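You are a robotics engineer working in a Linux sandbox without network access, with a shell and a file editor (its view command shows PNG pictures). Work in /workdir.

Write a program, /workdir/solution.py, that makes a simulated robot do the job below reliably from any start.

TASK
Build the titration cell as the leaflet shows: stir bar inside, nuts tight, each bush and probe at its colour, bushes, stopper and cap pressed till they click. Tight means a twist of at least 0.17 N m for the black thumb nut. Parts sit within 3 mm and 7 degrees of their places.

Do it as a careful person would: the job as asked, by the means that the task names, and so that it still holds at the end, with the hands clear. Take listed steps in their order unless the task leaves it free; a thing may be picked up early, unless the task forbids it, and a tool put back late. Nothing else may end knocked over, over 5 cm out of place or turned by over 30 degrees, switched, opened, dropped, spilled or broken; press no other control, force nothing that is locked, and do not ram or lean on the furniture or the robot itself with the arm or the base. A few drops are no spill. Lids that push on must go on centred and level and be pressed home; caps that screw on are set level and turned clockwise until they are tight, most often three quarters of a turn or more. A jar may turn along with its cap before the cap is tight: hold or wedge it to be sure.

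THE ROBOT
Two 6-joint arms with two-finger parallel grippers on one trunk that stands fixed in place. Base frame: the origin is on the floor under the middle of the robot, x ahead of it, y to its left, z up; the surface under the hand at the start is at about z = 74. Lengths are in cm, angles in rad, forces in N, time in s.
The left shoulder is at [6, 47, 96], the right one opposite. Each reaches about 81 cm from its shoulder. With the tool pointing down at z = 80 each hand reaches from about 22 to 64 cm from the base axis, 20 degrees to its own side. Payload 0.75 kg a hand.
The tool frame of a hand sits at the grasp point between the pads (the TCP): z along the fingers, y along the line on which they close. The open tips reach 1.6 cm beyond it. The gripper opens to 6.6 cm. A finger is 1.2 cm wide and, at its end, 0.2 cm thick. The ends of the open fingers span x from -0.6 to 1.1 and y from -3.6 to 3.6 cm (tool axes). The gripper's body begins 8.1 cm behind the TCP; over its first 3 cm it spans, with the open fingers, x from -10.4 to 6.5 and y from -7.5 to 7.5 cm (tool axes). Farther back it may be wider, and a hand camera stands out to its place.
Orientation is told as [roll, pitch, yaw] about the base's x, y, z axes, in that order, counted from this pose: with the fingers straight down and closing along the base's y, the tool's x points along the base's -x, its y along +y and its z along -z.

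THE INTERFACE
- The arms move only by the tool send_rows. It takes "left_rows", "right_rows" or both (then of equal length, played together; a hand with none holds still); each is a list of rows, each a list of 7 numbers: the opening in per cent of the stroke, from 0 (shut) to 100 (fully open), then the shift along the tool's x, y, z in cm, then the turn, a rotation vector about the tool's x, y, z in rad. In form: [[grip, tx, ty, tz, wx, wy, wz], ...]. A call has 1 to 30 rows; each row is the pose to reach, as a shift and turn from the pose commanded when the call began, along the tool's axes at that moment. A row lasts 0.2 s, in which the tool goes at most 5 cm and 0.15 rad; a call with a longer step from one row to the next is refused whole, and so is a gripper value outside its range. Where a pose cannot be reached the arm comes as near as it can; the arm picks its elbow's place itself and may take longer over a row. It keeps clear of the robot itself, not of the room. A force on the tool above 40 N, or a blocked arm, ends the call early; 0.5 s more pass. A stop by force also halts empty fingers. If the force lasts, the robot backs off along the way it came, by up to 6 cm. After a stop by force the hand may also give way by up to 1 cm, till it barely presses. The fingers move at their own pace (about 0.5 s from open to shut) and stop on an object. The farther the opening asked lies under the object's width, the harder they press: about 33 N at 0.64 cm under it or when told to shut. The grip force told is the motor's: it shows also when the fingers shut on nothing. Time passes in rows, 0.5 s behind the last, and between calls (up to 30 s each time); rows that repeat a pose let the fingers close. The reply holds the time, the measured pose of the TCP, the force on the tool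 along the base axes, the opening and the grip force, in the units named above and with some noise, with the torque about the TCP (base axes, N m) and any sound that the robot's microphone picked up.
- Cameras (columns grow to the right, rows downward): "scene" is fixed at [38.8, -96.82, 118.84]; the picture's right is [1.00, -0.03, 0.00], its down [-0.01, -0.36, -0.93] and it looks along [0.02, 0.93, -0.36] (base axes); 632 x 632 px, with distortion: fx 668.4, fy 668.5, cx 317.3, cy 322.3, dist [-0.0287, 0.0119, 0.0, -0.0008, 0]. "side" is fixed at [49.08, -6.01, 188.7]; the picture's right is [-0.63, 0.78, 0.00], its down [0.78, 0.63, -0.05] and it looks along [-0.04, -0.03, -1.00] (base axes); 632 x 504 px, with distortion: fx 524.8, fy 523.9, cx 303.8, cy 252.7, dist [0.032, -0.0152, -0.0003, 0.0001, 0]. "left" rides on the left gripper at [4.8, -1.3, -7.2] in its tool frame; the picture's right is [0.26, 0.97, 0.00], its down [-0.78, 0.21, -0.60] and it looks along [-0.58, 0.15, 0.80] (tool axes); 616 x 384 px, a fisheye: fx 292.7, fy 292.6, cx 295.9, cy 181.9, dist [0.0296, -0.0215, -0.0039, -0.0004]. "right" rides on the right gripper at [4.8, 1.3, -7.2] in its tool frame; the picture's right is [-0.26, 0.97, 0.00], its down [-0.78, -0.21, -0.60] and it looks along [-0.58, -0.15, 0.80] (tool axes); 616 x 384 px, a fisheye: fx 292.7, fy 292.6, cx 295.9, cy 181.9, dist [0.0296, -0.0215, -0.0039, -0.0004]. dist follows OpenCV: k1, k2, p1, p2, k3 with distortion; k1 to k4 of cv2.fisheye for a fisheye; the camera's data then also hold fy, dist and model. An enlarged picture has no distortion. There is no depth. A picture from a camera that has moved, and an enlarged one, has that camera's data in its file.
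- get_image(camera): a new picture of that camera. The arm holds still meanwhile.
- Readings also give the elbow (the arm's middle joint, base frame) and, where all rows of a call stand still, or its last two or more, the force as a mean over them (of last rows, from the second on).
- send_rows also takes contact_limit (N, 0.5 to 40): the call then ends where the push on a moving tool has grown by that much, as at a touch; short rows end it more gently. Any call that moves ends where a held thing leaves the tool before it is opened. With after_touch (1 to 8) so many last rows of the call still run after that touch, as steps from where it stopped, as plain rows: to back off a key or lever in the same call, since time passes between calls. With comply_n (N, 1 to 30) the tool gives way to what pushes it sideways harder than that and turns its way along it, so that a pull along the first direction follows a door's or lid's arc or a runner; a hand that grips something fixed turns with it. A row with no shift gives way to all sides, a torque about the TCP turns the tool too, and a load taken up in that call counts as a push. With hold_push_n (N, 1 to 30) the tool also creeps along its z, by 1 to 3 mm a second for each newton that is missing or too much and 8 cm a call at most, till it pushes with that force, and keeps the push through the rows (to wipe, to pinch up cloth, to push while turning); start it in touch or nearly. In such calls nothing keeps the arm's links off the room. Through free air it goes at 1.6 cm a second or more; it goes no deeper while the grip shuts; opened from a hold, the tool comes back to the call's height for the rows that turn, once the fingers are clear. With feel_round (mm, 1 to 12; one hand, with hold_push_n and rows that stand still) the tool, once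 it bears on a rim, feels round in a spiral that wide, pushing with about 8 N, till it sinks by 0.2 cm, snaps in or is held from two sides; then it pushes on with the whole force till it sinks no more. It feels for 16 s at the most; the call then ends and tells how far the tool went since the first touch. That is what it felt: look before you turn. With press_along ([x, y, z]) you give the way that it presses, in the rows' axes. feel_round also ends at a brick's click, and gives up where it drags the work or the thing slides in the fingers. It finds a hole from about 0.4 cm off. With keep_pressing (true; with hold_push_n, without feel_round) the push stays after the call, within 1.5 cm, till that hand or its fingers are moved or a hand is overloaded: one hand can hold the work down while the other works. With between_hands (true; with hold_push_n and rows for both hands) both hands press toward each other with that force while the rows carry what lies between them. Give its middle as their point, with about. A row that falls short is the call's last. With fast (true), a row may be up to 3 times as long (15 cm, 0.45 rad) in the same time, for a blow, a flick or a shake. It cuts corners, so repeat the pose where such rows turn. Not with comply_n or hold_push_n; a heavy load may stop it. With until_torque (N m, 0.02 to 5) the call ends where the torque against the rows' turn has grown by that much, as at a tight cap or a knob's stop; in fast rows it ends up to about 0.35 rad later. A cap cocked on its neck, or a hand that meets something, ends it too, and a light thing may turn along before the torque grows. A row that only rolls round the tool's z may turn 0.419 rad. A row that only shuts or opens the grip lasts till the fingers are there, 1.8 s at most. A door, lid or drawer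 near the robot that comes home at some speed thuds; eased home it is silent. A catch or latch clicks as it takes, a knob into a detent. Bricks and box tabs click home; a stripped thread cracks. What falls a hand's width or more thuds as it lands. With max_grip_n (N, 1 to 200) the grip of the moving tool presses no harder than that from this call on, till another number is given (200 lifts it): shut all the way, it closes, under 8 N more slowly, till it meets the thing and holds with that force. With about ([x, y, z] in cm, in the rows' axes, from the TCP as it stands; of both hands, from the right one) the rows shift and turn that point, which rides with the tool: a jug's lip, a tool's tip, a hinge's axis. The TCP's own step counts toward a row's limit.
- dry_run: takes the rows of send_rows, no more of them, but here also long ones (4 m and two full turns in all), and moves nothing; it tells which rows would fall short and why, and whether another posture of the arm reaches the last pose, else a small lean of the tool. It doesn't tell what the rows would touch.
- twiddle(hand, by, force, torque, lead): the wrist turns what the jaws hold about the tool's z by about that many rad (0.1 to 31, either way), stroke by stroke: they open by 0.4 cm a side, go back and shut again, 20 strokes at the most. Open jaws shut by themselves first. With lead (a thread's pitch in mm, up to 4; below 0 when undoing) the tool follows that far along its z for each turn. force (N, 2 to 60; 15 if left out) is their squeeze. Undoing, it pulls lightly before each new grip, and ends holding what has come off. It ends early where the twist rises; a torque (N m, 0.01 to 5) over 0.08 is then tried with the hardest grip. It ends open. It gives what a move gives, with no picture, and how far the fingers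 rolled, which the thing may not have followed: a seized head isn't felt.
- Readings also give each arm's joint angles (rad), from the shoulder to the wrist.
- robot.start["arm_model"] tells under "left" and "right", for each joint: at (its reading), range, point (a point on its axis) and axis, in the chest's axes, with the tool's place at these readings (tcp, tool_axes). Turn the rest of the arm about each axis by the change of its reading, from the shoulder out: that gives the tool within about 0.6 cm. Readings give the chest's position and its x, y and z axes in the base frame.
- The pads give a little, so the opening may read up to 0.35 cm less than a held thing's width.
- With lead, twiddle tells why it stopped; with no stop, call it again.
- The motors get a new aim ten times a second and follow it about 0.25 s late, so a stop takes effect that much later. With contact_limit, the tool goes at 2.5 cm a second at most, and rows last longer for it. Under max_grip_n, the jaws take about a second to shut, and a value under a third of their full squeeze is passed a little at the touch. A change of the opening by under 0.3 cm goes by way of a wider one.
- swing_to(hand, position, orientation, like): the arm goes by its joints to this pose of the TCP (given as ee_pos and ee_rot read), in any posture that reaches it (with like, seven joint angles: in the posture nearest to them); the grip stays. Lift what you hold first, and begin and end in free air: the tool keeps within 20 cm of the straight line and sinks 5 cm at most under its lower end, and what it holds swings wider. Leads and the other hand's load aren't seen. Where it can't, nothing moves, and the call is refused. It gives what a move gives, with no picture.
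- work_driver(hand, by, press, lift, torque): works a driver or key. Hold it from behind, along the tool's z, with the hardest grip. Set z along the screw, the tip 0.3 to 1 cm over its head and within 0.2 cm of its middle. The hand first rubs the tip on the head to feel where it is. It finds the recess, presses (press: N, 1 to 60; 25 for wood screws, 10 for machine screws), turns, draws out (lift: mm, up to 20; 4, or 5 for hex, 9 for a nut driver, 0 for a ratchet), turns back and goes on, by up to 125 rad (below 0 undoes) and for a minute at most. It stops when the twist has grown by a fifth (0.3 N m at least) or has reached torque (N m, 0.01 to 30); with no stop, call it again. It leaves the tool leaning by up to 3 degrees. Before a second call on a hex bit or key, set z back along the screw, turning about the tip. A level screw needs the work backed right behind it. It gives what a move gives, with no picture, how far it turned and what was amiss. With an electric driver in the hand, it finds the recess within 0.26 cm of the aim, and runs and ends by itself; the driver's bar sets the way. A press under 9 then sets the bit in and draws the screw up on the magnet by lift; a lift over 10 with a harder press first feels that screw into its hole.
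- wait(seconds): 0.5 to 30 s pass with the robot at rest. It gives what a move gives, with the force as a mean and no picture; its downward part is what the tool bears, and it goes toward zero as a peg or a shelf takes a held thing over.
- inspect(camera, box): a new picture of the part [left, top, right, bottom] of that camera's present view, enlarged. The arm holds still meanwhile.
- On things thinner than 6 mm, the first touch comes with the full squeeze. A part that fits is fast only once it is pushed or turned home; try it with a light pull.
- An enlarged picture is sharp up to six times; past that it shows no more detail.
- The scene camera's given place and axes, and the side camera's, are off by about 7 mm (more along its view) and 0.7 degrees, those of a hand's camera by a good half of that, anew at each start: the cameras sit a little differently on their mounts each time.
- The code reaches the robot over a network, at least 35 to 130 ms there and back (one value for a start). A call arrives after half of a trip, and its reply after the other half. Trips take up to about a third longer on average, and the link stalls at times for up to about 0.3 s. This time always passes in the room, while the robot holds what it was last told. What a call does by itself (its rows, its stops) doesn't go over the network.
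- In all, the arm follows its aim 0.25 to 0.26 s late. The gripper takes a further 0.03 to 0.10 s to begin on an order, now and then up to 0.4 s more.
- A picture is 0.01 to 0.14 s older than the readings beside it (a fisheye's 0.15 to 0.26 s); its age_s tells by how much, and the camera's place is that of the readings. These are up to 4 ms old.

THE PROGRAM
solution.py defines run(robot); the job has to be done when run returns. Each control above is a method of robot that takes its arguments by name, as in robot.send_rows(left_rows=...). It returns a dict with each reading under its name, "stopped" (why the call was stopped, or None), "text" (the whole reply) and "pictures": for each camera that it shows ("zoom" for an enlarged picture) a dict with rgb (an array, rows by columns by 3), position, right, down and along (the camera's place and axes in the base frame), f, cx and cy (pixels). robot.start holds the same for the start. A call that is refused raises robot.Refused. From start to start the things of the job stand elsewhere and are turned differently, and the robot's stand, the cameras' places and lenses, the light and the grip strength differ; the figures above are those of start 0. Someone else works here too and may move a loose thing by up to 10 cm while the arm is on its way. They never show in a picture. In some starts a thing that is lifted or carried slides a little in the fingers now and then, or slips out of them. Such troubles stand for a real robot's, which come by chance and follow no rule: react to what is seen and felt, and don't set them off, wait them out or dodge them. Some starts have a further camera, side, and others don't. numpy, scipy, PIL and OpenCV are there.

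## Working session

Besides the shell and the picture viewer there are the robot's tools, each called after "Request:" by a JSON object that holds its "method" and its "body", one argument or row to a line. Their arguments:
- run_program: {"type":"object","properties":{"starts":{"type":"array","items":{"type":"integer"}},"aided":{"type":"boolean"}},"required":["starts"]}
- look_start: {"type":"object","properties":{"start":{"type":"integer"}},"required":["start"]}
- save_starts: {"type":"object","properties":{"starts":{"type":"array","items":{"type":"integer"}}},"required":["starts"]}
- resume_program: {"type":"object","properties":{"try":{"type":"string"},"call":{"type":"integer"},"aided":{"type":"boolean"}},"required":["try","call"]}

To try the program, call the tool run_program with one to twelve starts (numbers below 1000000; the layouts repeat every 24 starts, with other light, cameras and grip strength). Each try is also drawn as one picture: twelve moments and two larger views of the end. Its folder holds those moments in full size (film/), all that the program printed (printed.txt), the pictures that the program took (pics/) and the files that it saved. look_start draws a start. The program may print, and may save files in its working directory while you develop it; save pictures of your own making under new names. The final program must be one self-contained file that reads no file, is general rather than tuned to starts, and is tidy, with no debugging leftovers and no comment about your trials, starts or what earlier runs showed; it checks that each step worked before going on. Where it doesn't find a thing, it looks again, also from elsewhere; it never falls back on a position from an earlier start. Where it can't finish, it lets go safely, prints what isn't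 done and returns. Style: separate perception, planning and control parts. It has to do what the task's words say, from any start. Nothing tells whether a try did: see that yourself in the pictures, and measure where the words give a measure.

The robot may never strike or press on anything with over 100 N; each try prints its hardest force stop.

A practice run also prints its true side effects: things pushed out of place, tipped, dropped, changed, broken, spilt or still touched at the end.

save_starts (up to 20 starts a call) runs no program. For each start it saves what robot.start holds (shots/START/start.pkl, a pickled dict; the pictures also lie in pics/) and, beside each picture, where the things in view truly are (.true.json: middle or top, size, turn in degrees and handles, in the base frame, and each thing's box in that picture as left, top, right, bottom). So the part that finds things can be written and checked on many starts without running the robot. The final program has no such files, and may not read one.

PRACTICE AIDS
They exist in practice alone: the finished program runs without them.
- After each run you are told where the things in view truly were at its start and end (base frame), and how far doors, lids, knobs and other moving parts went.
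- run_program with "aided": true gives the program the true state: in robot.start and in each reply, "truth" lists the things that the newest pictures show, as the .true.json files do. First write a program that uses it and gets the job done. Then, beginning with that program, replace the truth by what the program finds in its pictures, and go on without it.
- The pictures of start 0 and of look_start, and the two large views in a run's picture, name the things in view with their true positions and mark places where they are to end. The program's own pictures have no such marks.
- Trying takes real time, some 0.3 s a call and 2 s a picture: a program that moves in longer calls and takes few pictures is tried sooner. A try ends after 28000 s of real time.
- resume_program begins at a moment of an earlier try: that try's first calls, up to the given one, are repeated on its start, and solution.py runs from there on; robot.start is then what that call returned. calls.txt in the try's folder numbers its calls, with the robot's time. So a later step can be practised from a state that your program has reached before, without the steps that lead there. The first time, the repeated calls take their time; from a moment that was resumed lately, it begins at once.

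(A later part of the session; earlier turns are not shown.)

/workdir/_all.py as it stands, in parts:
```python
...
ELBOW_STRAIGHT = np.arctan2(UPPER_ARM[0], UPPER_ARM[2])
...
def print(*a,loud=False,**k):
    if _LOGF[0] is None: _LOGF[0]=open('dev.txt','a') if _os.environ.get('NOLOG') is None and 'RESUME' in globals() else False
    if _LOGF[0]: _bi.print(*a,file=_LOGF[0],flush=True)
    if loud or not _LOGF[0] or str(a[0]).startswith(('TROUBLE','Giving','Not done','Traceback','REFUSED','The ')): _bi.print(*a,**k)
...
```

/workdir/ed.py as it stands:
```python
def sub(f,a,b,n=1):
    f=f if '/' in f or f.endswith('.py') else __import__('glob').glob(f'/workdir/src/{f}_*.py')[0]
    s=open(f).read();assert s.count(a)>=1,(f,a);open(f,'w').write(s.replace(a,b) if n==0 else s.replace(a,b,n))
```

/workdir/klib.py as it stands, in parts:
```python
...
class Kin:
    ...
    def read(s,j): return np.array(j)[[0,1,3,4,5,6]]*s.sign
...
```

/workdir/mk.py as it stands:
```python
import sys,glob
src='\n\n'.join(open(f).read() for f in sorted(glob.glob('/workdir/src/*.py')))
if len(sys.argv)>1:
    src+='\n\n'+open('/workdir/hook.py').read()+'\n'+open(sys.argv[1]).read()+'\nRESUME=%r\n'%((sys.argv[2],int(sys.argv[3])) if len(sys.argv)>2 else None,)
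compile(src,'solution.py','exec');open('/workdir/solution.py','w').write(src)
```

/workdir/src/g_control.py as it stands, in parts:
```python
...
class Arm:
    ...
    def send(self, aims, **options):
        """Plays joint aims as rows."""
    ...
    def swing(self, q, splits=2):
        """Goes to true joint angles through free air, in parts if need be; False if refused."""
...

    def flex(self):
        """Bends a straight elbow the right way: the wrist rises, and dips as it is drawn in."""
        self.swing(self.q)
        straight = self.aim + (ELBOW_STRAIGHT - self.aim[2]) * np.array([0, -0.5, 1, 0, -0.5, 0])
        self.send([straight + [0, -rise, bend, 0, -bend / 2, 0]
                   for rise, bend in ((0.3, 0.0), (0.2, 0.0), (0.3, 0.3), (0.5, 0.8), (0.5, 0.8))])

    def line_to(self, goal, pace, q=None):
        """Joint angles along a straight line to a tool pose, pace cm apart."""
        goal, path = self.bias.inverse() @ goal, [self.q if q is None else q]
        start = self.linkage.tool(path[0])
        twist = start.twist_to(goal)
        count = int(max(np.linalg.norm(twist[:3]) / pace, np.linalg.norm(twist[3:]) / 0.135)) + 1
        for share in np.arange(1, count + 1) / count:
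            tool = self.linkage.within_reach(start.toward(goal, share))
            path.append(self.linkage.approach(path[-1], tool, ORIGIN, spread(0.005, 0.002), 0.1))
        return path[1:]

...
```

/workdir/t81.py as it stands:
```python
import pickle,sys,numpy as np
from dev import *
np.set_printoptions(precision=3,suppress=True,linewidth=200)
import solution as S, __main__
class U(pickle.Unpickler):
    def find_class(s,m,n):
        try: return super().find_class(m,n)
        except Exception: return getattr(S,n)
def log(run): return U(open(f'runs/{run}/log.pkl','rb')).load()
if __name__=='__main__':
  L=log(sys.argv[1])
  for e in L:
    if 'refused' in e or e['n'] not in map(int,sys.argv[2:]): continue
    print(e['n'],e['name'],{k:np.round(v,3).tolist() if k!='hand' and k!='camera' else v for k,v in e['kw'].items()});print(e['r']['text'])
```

Request:
{"method": "run_program", "body": {
  "starts": [32],
  "aided": true
}}

```text
start 32: the program ran to its end; ended at 4 s after 2 calls; force stops 0; side effects: none; picture: runs/033_start32/film.png
truly, at the start (base frame, cm): long stir bar middle [28.8, -7.3, 74.5], turned -46.0 degrees; cell lid middle [51.6, 24.5, 75.5], turned -100.0 degrees; blue electrode middle [53.0, -34.3, 79.8], turned -66.0 degrees; yellow temperature probe middle [47.4, -34.1, 79.4], turned -66.0 degrees; red dosing tip middle [49.5, -38.7, 79.6], turned -66.0 degrees; green gas frit middle [51.0, -29.8, 79.4], turned -66.0 degrees; orange drying tube middle [55.1, -38.9, 81.3], turned -66.0 degrees; black thumb nut middle [33.1, 23.5, 74.7], turned 126.0 degrees; black thumb nut middle [31.4, 14.8, 74.7], turned 106.0 degrees; blue port bush middle [47.0, 11.2, 75.1], turned -61.0 degrees; yellow port bush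 middle [30.1, 9.7, 75.1], turned 31.0 degrees; red port bush middle [33.7, -17.5, 75.1], turned -6.0 degrees; green port bush middle [39.5, -34.1, 75.1], turned 8.0 degrees; orange port bush middle [34.9, -9.7, 75.1], turned 155.0 degrees; orange drying tube cap middle [34.7, -32.9, 74.6], turned -1.0 degrees; purple stopper middle [40.5, -24.5, 75.5], turned -60.0 degrees
truly, at the end (base frame, cm): long stir bar middle [28.8, -7.3, 74.5], turned -46.0 degrees; cell lid middle [51.6, 24.5, 75.5], turned -100.0 degrees; blue electrode middle [53.0, -34.3, 79.8], turned -66.0 degrees; yellow temperature probe middle [47.4, -34.1, 79.4], turned -66.0 degrees; red dosing tip middle [49.5, -38.7, 79.6], turned -66.0 degrees; green gas frit middle [51.0, -29.8, 79.4], turned -66.0 degrees; orange drying tube middle [55.1, -38.9, 81.3], turned -66.0 degrees; black thumb nut middle [33.1, 23.5, 74.7], turned 126.0 degrees; black thumb nut middle [31.4, 14.8, 74.7], turned 106.0 degrees; blue port bush middle [47.0, 11.2, 75.1], turned -61.0 degrees; yellow port bush middle [30.1, 9.7, 75.1], turned 31.0 degrees; red port bush middle [33.7, -17.5, 75.1], turned -6.0 degrees; green port bush middle [39.5, -34.1, 75.1], turned 8.0 degrees; orange port bush middle [34.9, -9.7, 75.1], turned 155.0 degrees; orange drying tube cap middle [34.7, -32.9, 74.6], turned -1.0 degrees; purple stopper middle [40.5, -24.5, 75.5], turned -60.0 degrees
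start [-1.15, 0.965, 0.199, -0.002, 1.997, -1.144] [-1.15, 0.965, 0.199, -0.002, 1.997, -1.144]
Traceback (most recent call last):
  File "solution.py", line 2630, in run
    try: main(job)
         ~~~~^^^^^
  File "solution.py", line 2682, in main
    show('start');arm.flex();show('flexed');arm.swing(goal);show('swung')
                  ~~~~~~~~^^
  File "solution.py", line 2057, in flex
    self.send([straight + [0, -rise, bend, 0, -bend / 2, 0]
    ~~~~~~~~~^^^^^^^^^^^^^^^^^^^^^^^^^^^^^^^^^^^^^^^^^^^^^^
  File "solution.py", line 2031, in send
    self.take_up(reply, rows[first:first + 30][-1])
    ~~~~~~~~~~~~^^^^^^^^^^^^^^^^^^^^^^^^^^^^^^^^^^^
  File "solution.py", line 1971, in take_up
    raise Trouble(f"the {self.side} elbow does not bend")
<run_path>.Trouble: the left elbow does not bend

end 2 t=2 02:51:19
```

```bash
cd /workdir; export OMP_NUM_THREADS=1; python3 t81.py 033_start32 1 2 | grep -v '^right\|^chest'
```

```text
1 swing_to {'hand': 'left', 'position': [28.54, -3.365, 101.647], 'orientation': [-0.013, -0.004, -0.006], 'like': [1.15, 0.941, 0.0, 0.191, 0.002, 1.997, 1.144]}
time: 0.9
left_ee_pos: [28.54, -3.43, 100.0]
left_ee_rot: [0.016, 0.012, -0.007]
left_ft_force: [1.2, -0.1, -2.3]
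left_wrist_torque: [0.23, 0.19, -0.06]
left_gripper_width: 6.61
left_gripper_force: 0.0
left_joint angles: [1.148, 0.969, 0.0, 0.192, 0.005, 1.998, 1.143]
left_elbow: [17.25, 21.33, 108.06]
2 send_rows {'left_rows': [[100.0, 0.168, 0.357, -3.304, 0.055, -0.025, 0.0], [100.0, 0.417, 0.894, -6.577, 0.109, -0.05, 0.0], [100.0, 0.747, 1.608, -9.81, 0.164, -0.075, 0.0], [100.0, 1.157, 2.498, -12.989, 0.218, -0.099, 0.0], [100.0, 1.645, 3.56, -16.104, 0.273, -0.124, 0.0], [100.0, 1.233, 2.663, -13.514, 0.228, -0.104, 0.0], [100.0, 0.875, 1.886, -10.877, 0.182, -0.083, 0.0], [100.0, 0.83, 1.792, -7.905, 0.137, -0.062, -0.0], [100.0, 1.282, 2.79, -5.798, 0.114, -0.052, -0.0], [100.0, 2.088, 4.569, -3.298, 0.091, -0.041, -0.0], [100.0, 2.088, 4.569, -3.298, 0.091, -0.041, -0.0]]}
time: 3.7
left_ee_pos: [27.63, -1.44, 107.33]
left_ee_rot: [-0.065, -0.026, -0.005]
left_ft_force: [5.2, -13.1, 10.9]
left_wrist_torque: [-0.25, -0.2, 0.08]
left_gripper_width: 6.61
left_gripper_force: 0.0
left_joint angles: [1.148, 0.911, 0.0, 0.035, 0.005, 2.128, 1.145]
left_elbow: [17.05, 22.16, 109.5]
left joints allow a turn about the tool's z of: [4.189, -1.92]
```

```bash
cd /workdir; export OMP_NUM_THREADS=1; python3 - <<'E'
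from ed import sub
s=open('src/g_control.py').read()
a=s.index('    def flex(self):');b=s.index('    def line_to(')
s=s[:a]+'''    def flex(self):
        """Bends a straight elbow the right way: it follows the hand, which nods as it is drawn in."""
        self.swing(self.q)
        straight = self.aim + (ELBOW_STRAIGHT - self.aim[2]) * np.array([0, -0.5, 1, 0, -0.5, 0])
        self.send([straight + [0, -0.1 - bend / 2, bend, 0, nod * np.cos(straight[3]) - bend / 2, 0]
                   for nod, bend in ((-0.6, 0.0), (-0.2, 0.0), (0.0, 0.3), (0.0, 0.8), (0.0, 0.8))])

'''+s[b:]
open('src/g_control.py','w').write(s)
E
cat > x/flex.py <<'E'
def main(job):
    arm=job.arms[0]
    def show(tag): print(tag,arm.reading.round(3).tolist(),arm.aim.round(3).tolist(),loud=True)
    def flex():
        for _ in range(2):
            if arm.is_stretched:
                try: arm.flex()
                except Trouble as t: print(t,loud=True)
                show('flexed')
    q0=arm.q.copy();goal=np.array([-0.905, 0.292, 1.423, -0.023, 0.887, 0.043])
    show('start');flex()
    for k,(roll,pitch) in enumerate(((0,2.0),(0,1.4),(0.6,1.4),(-1.0,1.0),(0.2,0.5))):
        q=q0.copy();q[1]=0.85;q[2]=ELBOW_STRAIGHT+0.001;q[3]=roll;q[4]=pitch
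        try:
            arm.swing(q);show('straight')
            arm.send([arm.aim+[0,0,0,0,-0.3,0],arm.aim+[0,-0.2,0.4,0,-0.7,0],arm.aim+[0,-0.4,0.8,0,-0.9,0]])
        except Trouble as t: print(t,loud=True)
        show('stuck?');flex()
E
python3 mk.py x/flex.py
```

```text
(no output)
```

Request:
{"method": "run_program", "body": {
  "starts": [32],
  "aided": true
}}

```text
start 32: the program ran to its end; ended at 40 s after 26 calls; force stops 0; side effects: none; picture: runs/034_start32/film.png
truly, at the start (base frame, cm): long stir bar middle [28.8, -7.3, 74.5], turned -46.0 degrees; cell lid middle [51.6, 24.5, 75.5], turned -100.0 degrees; blue electrode middle [53.0, -34.3, 79.8], turned -66.0 degrees; yellow temperature probe middle [47.4, -34.1, 79.4], turned -66.0 degrees; red dosing tip middle [49.5, -38.7, 79.6], turned -66.0 degrees; green gas frit middle [51.0, -29.8, 79.4], turned -66.0 degrees; orange drying tube middle [55.1, -38.9, 81.3], turned -66.0 degrees; black thumb nut middle [33.1, 23.5, 74.7], turned 126.0 degrees; black thumb nut middle [31.4, 14.8, 74.7], turned 106.0 degrees; blue port bush middle [47.0, 11.2, 75.1], turned -61.0 degrees; yellow port bush middle [30.1, 9.7, 75.1], turned 31.0 degrees; red port bush middle [33.7, -17.5, 75.1], turned -6.0 degrees; green port bush middle [39.5, -34.1, 75.1], turned 8.0 degrees; orange port bush middle [34.9, -9.7, 75.1], turned 155.0 degrees; orange drying tube cap middle [34.7, -32.9, 74.6], turned -1.0 degrees; purple stopper middle [40.5, -24.5, 75.5], turned -60.0 degrees
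truly, at the end (base frame, cm): long stir bar middle [28.8, -7.3, 74.5], turned -46.0 degrees; cell lid middle [51.6, 24.5, 75.5], turned -100.0 degrees; blue electrode middle [53.0, -34.3, 79.8], turned -66.0 degrees; yellow temperature probe middle [47.4, -34.1, 79.4], turned -66.0 degrees; red dosing tip middle [49.5, -38.7, 79.6], turned -66.0 degrees; green gas frit middle [51.0, -29.8, 79.4], turned -66.0 degrees; orange drying tube middle [55.1, -38.9, 81.3], turned -66.0 degrees; black thumb nut middle [33.1, 23.5, 74.7], turned 126.0 degrees; black thumb nut middle [31.4, 14.8, 74.7], turned 106.0 degrees; blue port bush middle [47.0, 11.2, 75.1], turned -61.0 degrees; yellow port bush middle [30.1, 9.7, 75.1], turned 31.0 degrees; red port bush middle [33.7, -17.5, 75.1], turned -6.0 degrees; green port bush middle [39.5, -34.1, 75.1], turned 8.0 degrees; orange port bush middle [34.9, -9.7, 75.1], turned 155.0 degrees; orange drying tube cap middle [34.7, -32.9, 74.6], turned -1.0 degrees; purple stopper middle [40.5, -24.5, 75.5], turned -60.0 degrees
start [-1.15, 0.965, 0.199, -0.002, 1.997, -1.144] [-1.15, 0.965, 0.199, -0.002, 1.997, -1.144]
flexed [-1.152, 0.468, 1.005, -0.001, 1.591, -1.143] [-1.15, 0.438, 0.996, -0.002, 1.594, -1.144]
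straight [-1.148, 0.804, 0.291, -0.002, 1.954, -1.149] [-1.149, 0.844, 0.181, 0.005, 2.006, -1.149]
stuck? [-1.148, 0.483, 0.968, -0.0, 1.123, -1.143] [-1.149, 0.444, 0.981, 0.005, 1.106, -1.149]
straight [-1.148, 0.826, 0.244, 0.0, 1.377, -1.15] [-1.15, 0.844, 0.18, 0.001, 1.401, -1.149]
the left elbow does not bend
stuck? [-1.15, 0.924, 0.035, 0.001, 1.039, -1.148] [-1.15, 0.444, 0.98, 0.001, 0.501, -1.149]
REFUSED swing_to it found no way there; nothing moved
REFUSED swing_to it found no way there; nothing moved
REFUSED swing_to it found no way there; nothing moved
the left elbow does not bend
flexed [-1.156, 0.822, 0.112, 0.024, 0.384, -1.173] [-1.15, 0.336, 0.996, 0.001, 0.493, -1.149]
the left elbow does not bend
flexed [-1.156, 0.74, 0.035, 0.019, 0.437, -1.165] [-1.156, 0.252, 0.996, 0.025, -0.066, -1.173]
straight [-1.15, 0.901, 0.15, 0.598, 1.422, -1.121] [-1.149, 0.844, 0.198, 0.611, 1.402, -1.139]
the left elbow does not bend
stuck? [-1.161, 0.932, 0.037, 0.439, 1.051, -0.885] [-1.149, 0.444, 0.998, 0.611, 0.502, -1.139]
REFUSED swing_to it found no way there; nothing moved
REFUSED swing_to it found no way there; nothing moved
REFUSED swing_to it found no way there; nothing moved
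the left elbow does not bend
flexed [-1.155, 0.829, 0.037, 0.429, 1.05, -0.882] [-1.149, 0.345, 0.996, 0.611, 0.503, -1.139]
flexed [-1.15, 0.263, 0.988, 0.417, 0.57, -0.873] [-1.155, 0.223, 0.996, 0.432, 0.563, -0.882]
straight [-1.151, 0.834, 0.223, -1.014, 0.992, -1.131] [-1.149, 0.844, 0.18, -1.011, 1.001, -1.149]
stuck? [-1.149, 0.478, 0.99, -1.075, 0.108, -1.084] [-1.149, 0.444, 0.98, -1.011, 0.101, -1.149]
REFUSED swing_to it found no way there; nothing moved
straight [-1.15, 0.838, 0.232, 0.199, 0.483, -1.153] [-1.15, 0.844, 0.18, 0.206, 0.499, -1.149]
stuck? [-1.16, 0.483, 0.963, 0.179, -0.377, -1.12] [-1.15, 0.444, 0.98, 0.206, -0.401, -1.149]
end 19 t=24 02:52:27
```

```bash
cd /workdir; export OMP_NUM_THREADS=1; python3 t81.py 034_start32 6 7 8 9 12 13 | grep -v '^right\|^chest\|gripper\|torque\|elbow' | cut -c1-1300
```

```text
6 send_rows {'left_rows': [[100.0, -0.816, -1.82, -0.1, 0.091, -0.041, 0.0], [100.0, -1.624, -3.621, -0.398, 0.182, -0.082, -0.0], [100.0, -2.416, -5.386, -0.892, 0.274, -0.123, 0.0], [100.0, -3.084, -6.878, -1.679, 0.365, -0.164, 0.0], [100.0, -3.477, -7.758, -2.756, 0.456, -0.205, 0.0], [100.0, -2.081, -4.648, -3.481, 0.456, -0.204, 0.0]]}
time: 11.1
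left_ee_pos: [34.68, -17.03, 118.89]
left_ee_rot: [-1.122, -0.386, 0.244]
left_ft_force: [-1.2, 4.1, 1.0]
left_joint angles: [1.15, 0.925, 0.0, 0.021, 0.0, 1.038, 1.148]
left joints allow a turn about the tool's z of: [4.189, -1.92]
7 send_rows {'left_rows': [[100.0, -1.63, -3.629, 0.013, 0.106, -0.048, -0.0], [100.0, -3.173, -7.066, -0.437, 0.213, -0.096, -0.0], [100.0, -4.612, -10.27, -1.336, 0.319, -0.143, -0.0], [100.0, -5.93, -13.204, -2.668, 0.426, -0.191, -0.0], [100.0, -7.111, -15.833, -4.413, 0.532, -0.239, -0.0], [100.0, -8.139, -18.122, -6.544, 0.639, -0.287, -0.0], [100.0, -7.261, -16.165, -4.969, 0.517, -0.232, -0.0], [100.0, -6.305, -14.034, -3.693, 0.395, -0.178, -0.0], [100.0, -5.289, -11.767, -2.739, 0.274, -0.123, -0.0], [100.0, -4.447, -9.894, -2.375, 0.182, -0.082, -0.0], [100.0, -3.473, -7.724, -2.391, 0.091, -0.041, -0.0], [100.0, -2.94, -6.54, -3.322, 0.091, -0.041, -0.0], [100.0, -2.095, -4.66, -4.748, 0.091, -0.041, -0.0], [100.0, -2.095, -4.66, -4.748, 0.091, -0.041, -0.0]]}
time: 13.2
left_ee_pos: [34.17, -16.5, 134.95]
left_ee_rot: [-1.848, -0.403, 0.536]
left_ft_force: [0.0, 2.9, -7.3]
left_joint angles: [1.155, 0.822, 0.0, 0.112, -0.024, 0.384, 1.173]
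left hand out of reach, approached as far as the arm can: row 6 (row 6: the arm is stretched; short by 1.1 cm and 0.035 rad)
left joints allow a turn about the tool's z of: [4.189, -1.92]
8 swing_to {'hand': 'left', 'position': [33.718, -15.459, 136.972], 'orientation': [-1.885, -0.4, 0.55], 'like': [1.156, 0.798, 0.0, 0.104, -0.025, 0.38, 1.173]}
time: 14.2
left_ee_pos: [33.93, -16.02, 135.84]
left_ee_rot: [-1.862, -0.401, 0.541]
left_ft_force: [3.7, -8.2, 8.8]
left_joint angles: [1.157, 0.819, 0.0, 0.089, -0.024, 0.394, 1.173]
9 send_rows {'left_rows': [[100.0, -1.558, -3.618, -0.583, 0.129, -0.054, -0.0], [100.0, -3.091, -7.177, -1.581, 0.258, -0.109, -0.0], [100.0, -4.579, -10.627, -2.982, 0.387, -0.163, -0.0], [100.0, -6.0, -13.92, -4.767, 0.516, -0.218, -0.0], [100.0, -7.336, -17.012, -6.911, 0.645, -0.272, -0.0], [100.0, -6.506, -15.034, -5.337, 0.522, -0.221, -0.0], [100.0, -5.602, -12.881, -4.061, 0.399, -0.169, -0.0], [100.0, -4.64, -10.591, -3.108, 0.276, -0.117, -0.0], [100.0, -3.846, -8.793, -2.787, 0.185, -0.077, 0.0], [100.0, -2.981, -6.826, -2.97, 0.093, -0.037, 0.001], [100.0, -2.69, -6.291, -4.449, 0.094, -0.034, 0.001], [100.0, -2.248, -5.403, -6.752, 0.096, -0.031, 0.001], [100.0, -2.248, -5.403, -6.752, 0.096, -0.031, 0.001]]}
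time: 17.5
left_ee_pos: [32.06, -11.84, 142.54]
left_ee_rot: [-1.96, -0.391, 0.58]
left_ft_force: [5.4, -9.7, 11.4]
left_joint angles: [1.157, 0.74, 0.0, 0.035, -0.019, 0.436, 1.164]
left joints allow a turn about the tool's z of: [4.363, -2.094]
12 send_rows {'left_rows': [[100.0, -3.38, -2.557, 0.206, 0.07, -0.088, -0.027], [100.0, -6.62, -4.836, -0.132, 0.139, -0.176, -0.053], [100.0, -9.673, -6.808, -1.0, 0.209, -0.265, -0.079], [100.0, -12.494, -8.452, -2.378, 0.278, -0.355, -0.103], [100.0, -15.04, -9.747, -4.242, 0.346, -0.444, -0.127], [100.0, -14.082, -8.042, -3.278, 0.251, -0.391, -0.14], [100.0, -13.03, -6.285, -2.526, 0.156, -0.338, -0.153], [100.0, -11.897, -4.498, -1.997, 0.062, -0.284, -0.166], [100.0, -10.587, -3.622, -1.79, 0.014, -0.224, -0.142], [100.0, -9.085, -2.509, -1.897, -0.034, -0.163, -0.118], [100.0, -7.498, -2.533, -2.755, 0.008, -0.124, -0.069], [100.0, -5.25, -2.045, -4.199, 0.053, -0.08, -0.028], [100.0, -5.25, -2.045, -4.199, 0.053, -0.08, -0.028]]}
time: 25.4
left_ee_pos: [39.58, -11.17, 125.76]
left_ee_rot: [-1.065, -0.962, 0.374]
left_ft_force: [4.7, -8.3, 6.0]
left_joint angles: [1.155, 0.829, 0.0, 0.037, -0.429, 1.049, 0.881]
left joints allow a turn about the tool's z of: [4.189, -1.92]
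13 swing_to {'hand': 'left', 'position': [39.294, -10.428, 127.667], 'orientation': [-1.121, -0.967, 0.421], 'like': [1.155, 0.806, 0.0, 0.03, -0.432, 1.046, 0.882]}
time: 27.0
left_ee_pos: [39.56, -11.16, 125.78]
left_ee_rot: [-1.065, -0.965, 0.372]
left_ft_force: [-2.7, 6.3, -8.1]
left_joint angles: [1.155, 0.831, 0.0, 0.033, -0.428, 1.051, 0.88]
```

```bash
cd /workdir; export OMP_NUM_THREADS=1; python3 - <<'E'
from ed import sub
sub('g','((-0.6, 0.0), (-0.2, 0.0), (0.0, 0.3), (0.0, 0.8), (0.0, 0.8))','((-0.6, 0.0), (0.0, 0.0), (0.15, 0.3), (0.15, 0.8), (0.15, 0.8))')
E
grep -n -A22 '^\[503\]' runs/032_start40/dev.txt | cut -c1-220; cat t44.py t50.py t59.py; python3 t44.py 032_start40 503 514; cat src/b_things.py
```

```text
79:[503] t=1086 cpu=70 right thumb nut
80-leg orange bush [('left', 48, np.float64(13.1))]
81-  spot#16 orange bush 0.86
82-  STOP 511 send_rows stopped in row 4 (left hand): the force on the tool passed its limit at 40 N (the readings
83-TROUBLE stopped in row 4 (left hand): the force on the tool passed its limit at 40 N (the readings are from after the stop); the commanded pose is now the measured one
84-leg orange bush [('left', 42, np.float64(11.0)), ('right', 28, np.float64(2.5))]
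85-  spot#17 orange bush 1.0
86-   grip 1.79 [-0.008 -0.098  0.016  0.009 -0.002  0.001]
87-REFUSED swing_to it found no way there; nothing moved
88-REFUSED swing_to it found no way there; nothing moved
89-REFUSED swing_to it found no way there; nothing moved
90-leg orange bush [('right', 28, np.float64(2.5))]
91-  spot#18 orange bush 0.89
92-   grip 1.85 [ 0.197 -0.137 -0.02   0.006  0.006  0.002]
93-  gauge#19 orange bush [0.84 0.96 0.96 0.96]
94-  enter h 0.65 [ 0.02  0.02 -0.06 -0.45  0.  ] F [-7.2 -6.   3.5] T [-0.17  0.17  0.02] w 1.85
95-  enter h 0.12 [ 0.01  0.03  0.2  -0.35  0.  ] F [2.8 1.6 4.9] T [-0.08  0.26  0.01] w 1.85
96-  HEARD 553 snap send_rows ['push_home', 'press', 'send', '__call__']
97-  enter h 0.03 [-0.06 -0.01 -0.06  0.15 -0.  ] F [9.  6.3 9.8] T [-0.34  0.24 -0.02] w 1.85
98-  gauge#20 orange bush [0.86 0.95 0.96 0.95]
99-  at [-0.01 -0.    0.01 -0.    0.  ] True 0
100-[558] t=1187 cpu=84 orange bush
101-leg blue bush [('right', 42, np.float64(3.5))]
import pickle,sys,numpy as np
L=pickle.load(open(f'runs/{sys.argv[1]}/log.pkl','rb'));a,b=int(sys.argv[2]),int(sys.argv[3])
last={}
for e in L:
    if a-3<=e['n']<=b and 'r' in e:
        r=e['r'];t=r.get('truth') or []
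        s={''.join(w[0] for w in x['name'].split()):(*x['centre'],x['tilt'],*x['foot_top_z']) for x in t if x['centre'][2]>83 and 'nut' not in x['name']}
        ch=[f"{k}{v}" for k,v in s.items() if v!=last.get(k)];last.update(s)
        if e['n']<a: continue
        side=list(e['kw'])[0][:-5] if e['name']=='send_rows' else 'right'
        print(e['n'],e['name'][:4],'/'.join(w for w in e['where'] if w not in('send','__call__','track')),r.get(side+'_ft_force'),r.get(side+'_gripper_width'),r.get('heard') or '',' '.join(ch).replace(', ',' '))
import pickle,sys,numpy as np
L=pickle.load(open(f'runs/{sys.argv[1]}/log.pkl','rb'));a,b=int(sys.argv[2]),int(sys.argv[3]);key=sys.argv[4] if len(sys.argv)>4 else 'nut'
for e in L:
    if a<=e['n']<=b and 'r' in e:
        r=e['r'];t=r.get('truth') or []
        side=list(e['kw'])[0][:-5] if e['name']=='send_rows' else e['kw'].get('hand','right')
        print(e['n'],e['name'][:4],'/'.join(w for w in e['where'] if w not in('send','__call__','track'))[-24:],side[0],r.get(side+'_ee_pos'),r.get(side+'_ee_rot'),r.get(side+'_gripper_width'),r.get('heard') or '',[(x['centre'],x['tilt'],x['yaw']) for x in t if key in x['name']])
from t15 import *
def gaps(pl,way):
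    arm,part=pl.planner.arms[way[0]],pl.part;fixed=pl.planner.obstacles(arm,part,idle=True);G=[]
    for h in (0.0,*np.linspace(0.35,pl.rise,7)):
        tool=pl.tool(way).raised(h)
        f,*rest=arm.linkage.bodies(arm.linkage.solve(tool.p,tool.R),part.kind.width+pl.plays[way],arm.side)
        G.append((gap_between([f],fixed,2),clearance(rest,[*fixed,part.at(pl.pose)],2.5)))
    return np.array(G)
if __name__=='__main__':
  j=load('runs/031_start16/state_0476.bin');p=[p for p in j.world.parts if p.name=='orange bush'][0]
  for a in j.arms: a.reading=j.planner.watching(a)
  print(p.pose.p,j.world.cell.pose.p,[t['centre'] for t in tab.truth(16) if 'orange port' in t['name']])
  for k in range(6):
    legs=j.planner.route(p);l=legs[0]
    print('+'.join(map(show,legs)),[round(l.cost,1) for l in legs],'yaw',round(np.degrees(bearing(l.pick.axis))),gaps(l.start,l.ways[0]).T)
    p.tried.append(l.pick)
503 insp gauge/gauge/look_at_seat/zoom None None  
504 send travel/cross [2.6, 1.9, -6.0] 3.54  
505 swin stand_by/travel/cross/swing [6.5, 6.0, 0.4] 3.54  
506 send travel/cross [8.0, 4.8, 0.2] 3.54  
507 swin reach/travel/cross/swing [5.9, 4.7, 0.3] 3.54  
508 send travel/cross [-4.0, 2.5, 3.9] 3.34  
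509 send pick/approach/open_to [-7.0, 4.7, 3.6] 3.13  
510 insp pick/approach/spot/zoom None None  
511 send grasp/glide [-0.2, -0.1, -0.5] 3.53  
512 wait assemble/install/persist/take_stock [1.1, 0.5, 2.0] 3.54  
513 send travel/cross [2.7, -3.0, -6.9] 3.03  
514 swin reach/travel/cross/swing [-0.5, 0.1, 1.4] 3.54  
# ======================================================================================
# The things of the job, and the gripper
# ======================================================================================

TABLE = 74.0

LIGHT = np.full(3, 1 / 3)
DARK = -LIGHT
EITHER = np.full(3, 9.0)
SLATE = np.array([-0.7, -1.3, 2.0])
HUE = {"red": np.array([1.0, -0.5, -0.5]), "green": np.array([-0.8, 1.0, -0.2]),
       "blue": np.array([-0.8, -0.2, 1.0]), "yellow": np.array([0.5, 0.5, -1.0]),
       "orange": np.array([1.0, 0.0, -1.0]), "purple": np.array([1.0, -2.0, 1.0])}

# The cell and its lid: x runs to the rear, y to the left; the origin lies under the middle.
STUDS = np.array([[1.4, 7.8], [1.4, -7.8]])
PORTS = {colour: 3.3 * rot_z(k * 2 * np.pi / 5)[:2, 0]
         for k, colour in enumerate(["blue", "orange", "green", "red", "yellow"])}
PLATE_TOP, VESSEL_FLOOR, POST_TOP, STUD_TOP = 3.4, 3.85, 10.0, 12.15
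VESSEL_RADIUS = 4.63
LID_TOP, BOSS_TOP = 1.0, 3.0
SPIGOT, BUSH_TOP, STEM = 1.0, 2.2, 1.4
RACK_TOP, RACK_SPAN = 6.8, 12.0
LEAFLET = 12.0              # how far behind the cell's middle the leaflet may begin
THREAD_PITCH = 0.1


def rod(radius, z0, z1, chamfer=0.0):
    return [(radius, z0), (radius, z1 - chamfer)] + [(radius - chamfer, z1)] * (chamfer > 0)


def cell_shape():
    shape = Shape(0.4)
    shape.prism(rectangle(6.52, 9.53), PLATE_TOP - 0.4, PLATE_TOP, SLATE, rims=(ORIGIN, None))
    shape.prism(rectangle(6.15, 9.12), 0.0, PLATE_TOP - 0.4, ORIGIN, rims=(DARK, None))
    shape.lathe([(5.6, PLATE_TOP), (5.6, PLATE_TOP + 1.02)], DARK, solid=False)
    shape.solids.append(slab(circle(5.6, 32), PLATE_TOP, VESSEL_FLOOR))
    shape.rim(5.0, POST_TOP + 0.03, (0, 1), (1, 0), LIGHT, LIGHT)
    shape.paint(VESSEL_RADIUS, POST_TOP + 0.03, DARK)
    inner, outer = circle(VESSEL_RADIUS, 16), circle(5.1, 16)
    shape.glass = [slab(np.vstack([inner[[k - 1, k]], outer[[k - 1, k]]]), PLATE_TOP, POST_TOP)
                   for k in range(16)]
    shape.spacing = 0.25
    for at in STUDS:
        shape.lathe([(0.635, PLATE_TOP), (0.635, POST_TOP)], EITHER, at, top=LIGHT)
        shape.lathe(rod(0.29, POST_TOP, STUD_TOP + 0.05, 0.1), EITHER, at, ends=(False, True))
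    return shape.finished()


def lid_shape():
    shape = Shape(0.3)
    rim = outline(np.vstack([circle(5.4, 72), *(circle(1.3, 24, at) for at in STUDS)]))
    shape.prism(rim, 0.0, LID_TOP, LIGHT, top=LIGHT)
    shape.spacing = 0.2
    for colour, at in PORTS.items():
        shape.paint(1.32, LID_TOP, HUE[colour], at)
        shape.paint(1.02, LID_TOP, -HUE[colour], at)
    shape.lathe([(0.9, LID_TOP), (0.9, BOSS_TOP)], EITHER, top=LIGHT, ends=(False, True))
    return shape.finished()


def stack(*sections):
    """A turned part; each section is a profile with its contrast."""
    shape = Shape(0.15)
    for k, (profile, look) in enumerate(sections):
        below = sections[k - 1][0][-1][0] if k else 0.0
        above = sections[k + 1][0][0][0] if k + 1 < len(sections) else 0.0
        shape.lathe(profile, look, top=LIGHT, ends=(below < profile[0][0], above < profile[-1][0]))
    return shape.finished()


def laid(shape):
    """How a turned part lies on its side: on the face of its hull under its middle."""
    corners = shape.hull.corners
    side = np.c_[np.hypot(corners[:, 0], corners[:, 1]), corners[:, 2]]
    planes = ConvexHull(np.vstack([side, side * [-1, 1]])).equations
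    planes = planes[planes[:, 0] > 0.9]
    pieces = shape.solids + shape.glass
    weight = np.average([piece.middle[2] for piece in pieces],
                        weights=[ConvexHull(piece.corners).volume for piece in pieces])
    out, along, offset = planes[np.argmax(planes[:, 1] * weight + planes[:, 2])]
    return Pose([0, 0, -offset], rot_y(np.pi / 2 + np.arctan2(along, out)))


@dataclass(eq=False)
class Kind:
    """A sort of part. Its origin is the middle of the end that goes in first; z is its axis."""
    shape: Shape
    colour: str
    band: tuple                 # the stretch of its axis within which the fingertips hold it
    width: float                # its width there
    entry: float = 0.0          # its way from the first touch to its seat
    sides: int = 0              # how many turns about its axis look alike; 0 for a round part
    clicks: bool = False
    thread: float = 0.0         # the last stretch of that way, which has to be screwed down
    stands: bool = True         # whether it can stand on the table
    rests: dict = field(default_factory=dict)

    def __post_init__(self):
        self.length = self.shape.hull.corners[:, 2].max()
        self.mark = UP * np.mean(self.band)
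        self.spin_slack = {0: 0.0, 1: 0.09, 6: 0.35}[self.sides]    # how far a look may err in spin
        if self.stands:
            self.rests["upright"] = Pose()
        if self.sides != 1:
            self.rests["lying"] = laid(self.shape)
        if self.stands and self.sides != 1:
            self.rests["overturned"] = Pose(UP * self.length, rot_y(np.pi))
        self.first_rest = next(iter(self.rests))    # the way in which it is laid out


def bush_kind(colour):
    shape = stack((rod(0.77, 0, SPIGOT), HUE[colour]), (rod(0.99, SPIGOT, BUSH_TOP), HUE[colour]))
    return Kind(shape, colour, (SPIGOT + 0.55, BUSH_TOP), 1.98, SPIGOT, clicks=True)


def tipped(radius, length):
    return [(radius - 0.08, 0.0), (radius, 0.12), (radius, length)]


def probe_kind(colour, shaft, shaft_radius, radius, body, pin, pin_radius, sides=0, core=None):
    """A probe; core is the profile of what shows inside a shaft of glass."""
    top = shaft + body
    shape = Shape(0.15).lathe(tipped(shaft_radius, shaft), EITHER, ends=(True, False), solid=not core)
    if core:
        shape.lathe(core, EITHER).glass.append(slab(circle(shaft_radius, 16), 0.0, shaft))
    if sides:
        shape.prism(circle(radius, sides), shaft, top - 0.1, HUE[colour])
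    else:
        shape.lathe(rod(radius, shaft, top, 0.1), HUE[colour])
    shape.lathe(rod(pin_radius, top, top + pin, 0.07), EITHER, ends=(False, True)).finished()
    return Kind(shape, colour, (shaft + 0.6, top - 0.1), 2 * radius, shaft, sides, stands=False,
                rests={"racked": Pose(UP * (RACK_TOP - shaft))})


def tube_kind(shaft=3.2):
    shape = stack((tipped(0.45, shaft), EITHER), (rod(0.8, shaft, shaft + 0.8), HUE["orange"]))
    shape.lathe(rod(0.66, shaft + 1.0, shaft + 3.5), HUE["orange"], ends=(False, True))
    shape.lathe(rod(0.8, shaft + 3.5, shaft + 4.2), EITHER, ends=(False, True), solid=False)
    shape.glass.append(slab(circle(0.8, 16), shaft + 0.8, shaft + 4.2))
    return Kind(shape.finished(), "orange", (shaft + 0.6, shaft + 4.0), 1.6, shaft, stands=False,
                rests={"racked": Pose(UP * (RACK_TOP - shaft))})


CELL = cell_shape()
BLOCK = Shape(0.2).prism(rectangle(2.0, 2.0, rounding=0.3), 0.0, 2.2, EITHER, top=EITHER)
BLOCK.paint(0.5, 2.2, DARK).finished()
VESSEL = Shape(solids=[slab(circle(5.0, 16), PLATE_TOP, POST_TOP)])
SOCKET = Shape(solids=[slab(circle(2.5, 8), 0.0, RACK_TOP)])
LID = Kind(lid_shape(), "white", (LID_TOP + 0.5, BOSS_TOP), 1.8, STUD_TOP - POST_TOP, sides=1)
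BAR = Kind(Shape(0.15).lathe([(0.25, 0), (0.44, 0.28), (0.44, 3.02), (0.25, 3.3)], LIGHT).finished(),
           "white", (0.3, 3.0), 0.9, stands=False)
NUT = Kind(stack((rod(0.72, 0, 0.4), DARK), (rod(1.24, 0.4, 1.5), DARK)).paint(0.34, 1.5, DARK),
           "black", (0.5, 1.5), 2.5, STUD_TOP - POST_TOP - LID_TOP, thread=0.62)
STOPPER = Kind(stack((rod(0.51, 0, STEM), EITHER), (rod(0.79, STEM, 3.0, 0.13), HUE["purple"])),
               "purple", (STEM + 0.55, 2.9), 1.6, STEM, clicks=True)
CAP = Kind(stack((rod(1.1, 0, 1.3, 0.09), HUE["orange"])).rim(0.8, 0, (-0.01, -1), (0.01, -1), ORIGIN, EITHER),
           "orange", (0.45, 1.3), 2.2, 0.8, clicks=True)
BUSHES = {colour: bush_kind(colour) for colour in PORTS}
PROBES = {"blue": probe_kind("blue", 6.2, 0.5, 0.75, 3.4, 0.8, 0.45, core=rod(0.15, 0.4, 6.2)),
          "yellow": probe_kind("yellow", 6.2, 0.25, 0.7, 2.4, 1.0, 0.3),
          "green": probe_kind("green", 6.2, 0.4, 0.7, 2.4, 1.0, 0.3, core=rod(0.35, 0.1, 1.25)),
          "red": probe_kind("red", 5.8, 0.3, 0.7, 2.4, 1.0, 0.3, sides=6),
          "orange": tube_kind()}


class Part(Body):
    """A loose part, and the seat on another body where it belongs."""

    def __init__(self, name, kind, host, seat):
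        super().__init__(name, kind.shape)
        self.kind, self.host, self.seat = kind, host, Pose(seat)
        self.fitted, self.last_seen = False, None
        self.leg = None         # the leg of its way that was last begun
        self.misses = 0         # how often it would not go into its seat
        self.tried = []         # the tool poses in which it could not be taken
        self.mirages = []       # the places where it seemed to be, but was not on a closer look

    def lose(self, near):
        self.pose, self.last_seen, self.fitted = None, near, False

    def doubt(self):
        self.mirages.append(self.middle)
        self.lose(self.middle)

    @property
    def home(self):
        return self.host.pose @ self.seat

    def home_for(self, pose):
        """Of the poses in which it sits right, the one nearest to a pose."""
        home, sides = self.home, self.kind.sides
        spin = (home.inverse() @ pose.turned(rot_between(pose.axis, home.axis), pose.p)).yaw
        return home.spun(spin - wrap(spin * sides) / sides if sides else spin)

    def height_of(self, pose):
        """How far over its seat it is at a pose."""
        return self.home.inverse()(pose.p)[2]

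    @property
    def is_started(self):
        """Whether it stands in the mouth of its seat, or deeper."""
        local = self.home.inverse() @ self.pose
        if self.kind is BAR:
            middle = local(BAR.mark)
            return np.hypot(*middle[:2]) < VESSEL_RADIUS and middle[2] < 1.0
        mouth = local(UP * (self.kind.entry - local.p[2]))
        return (local.p[2] < self.kind.entry - 0.1 and local.tilt < 0.2
                and np.hypot(*mouth[:2]) < 0.3)

    @property
    def is_down(self):
        """Whether it sits as deep in its seat as pushing takes it."""
        corners = self.shape.hull.corners
        rise = (self.home.inverse() @ self.pose)(corners)[:, 2] - corners[:, 2]
        return self.is_started and rise.max() < self.kind.thread + (0.35 if self.kind is LID else 0.18)


def parts_list(cell):
    """The parts, grouped by the leaflet's steps and in their order."""
    bar = Part("stir bar", BAR, cell, UP * VESSEL_FLOOR)
    lid = Part("lid", LID, cell, UP * POST_TOP)
    nuts = [Part(f"{side} thumb nut", NUT, cell, [*at, POST_TOP + LID_TOP])
            for side, at in zip(("left", "right"), STUDS)]
    bushes = {colour: Part(f"{colour} bush", kind, lid, [*PORTS[colour], LID_TOP - SPIGOT])
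              for colour, kind in BUSHES.items()}
    stopper = Part("stopper", STOPPER, lid, UP * (BOSS_TOP - STEM))
    probes = {colour: Part(f"{colour} probe", kind, bushes[colour], UP * (BUSH_TOP - kind.entry))
              for colour, kind in PROBES.items()}
    cap = Part("cap", CAP, probes["orange"], UP * (PROBES["orange"].length - CAP.entry))
    return [[bar], [lid], nuts, list(bushes.values()), [stopper], list(probes.values()), [cap]]


# The gripper, in tool axes.
STROKE = 6.6
FINGERTIP = np.array([0.38, 0.0, 1.63])
PAD = np.array([FINGERTIP[0], 0.0, 0.75])
FINGER_TIP = np.array([[0.87, 0.22], [-0.11, 0.22], [-0.11, 0.0], [0.87, 0.0]])
FINGER_BASE = np.array([[1.8, 2.5], [-1.67, 2.5], [-1.67, 0.38], [1.8, 0.38]])
FINGER_BASE_Z = -3.3
PALM = Shape(solids=[slab(rectangle(3.4, 7.5), -11.1, -8.1),
                     slab(rectangle(1.8, 2.5, (4.8, 0)), -10.0, -7.0),
                     slab(rectangle(2.7, 2.3, (-7.7, 0)), -12.5, -8.1),
                     slab(rectangle(4.5, 3.3, (-2.0, 0)), -15.0, -10.0),
                     slab(circle(3.6, 8), -22.5, -11.0)], halo=0.5)
BENCH = Body("bench", Shape(solids=[slab(rectangle(3.0, 60.0, (15.5, 0)), 80.0, 83.6),
                                    *(slab(circle(7.5, 8, (6, y)), 83.0, 99.0) for y in (-47, 47))]),
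             Pose())
FOREARM = Shape(solids=[slab(circle(3.4, 8), -2.0, 31.0)], halo=0.5)


@lru_cache(maxsize=None)
def finger_shape(width):
    """Both fingers, open by width."""
    shape = Shape(0.12, halo=0.1)
    for side in (1, -1):
        base, tip = (((corners + [0, width / 2]) * [1, side])[::side]
                     for corners in (FINGER_BASE, FINGER_TIP))
        shape.loft(at_height(base, FINGER_BASE_Z), at_height(tip, FINGERTIP[2]), DARK,
                   rims=(ORIGIN, None))
        shape.solids.append(Solid([(sign * x, side * (y + width / 2), z) for sign in (-1, 1)
                                   for x, y1, z in ((1.9, 2.5, FINGER_BASE_Z), (2.9, 3.0, -4.6),
                                                    (2.9, 3.0, -5.6), (2.2, 3.0, -8.1))
                                   for y in (0.3, y1)]))
    shape.edges = shape.edges[shape.edges[:, 0, 2] > -1.8]
    return shape.finished()
```

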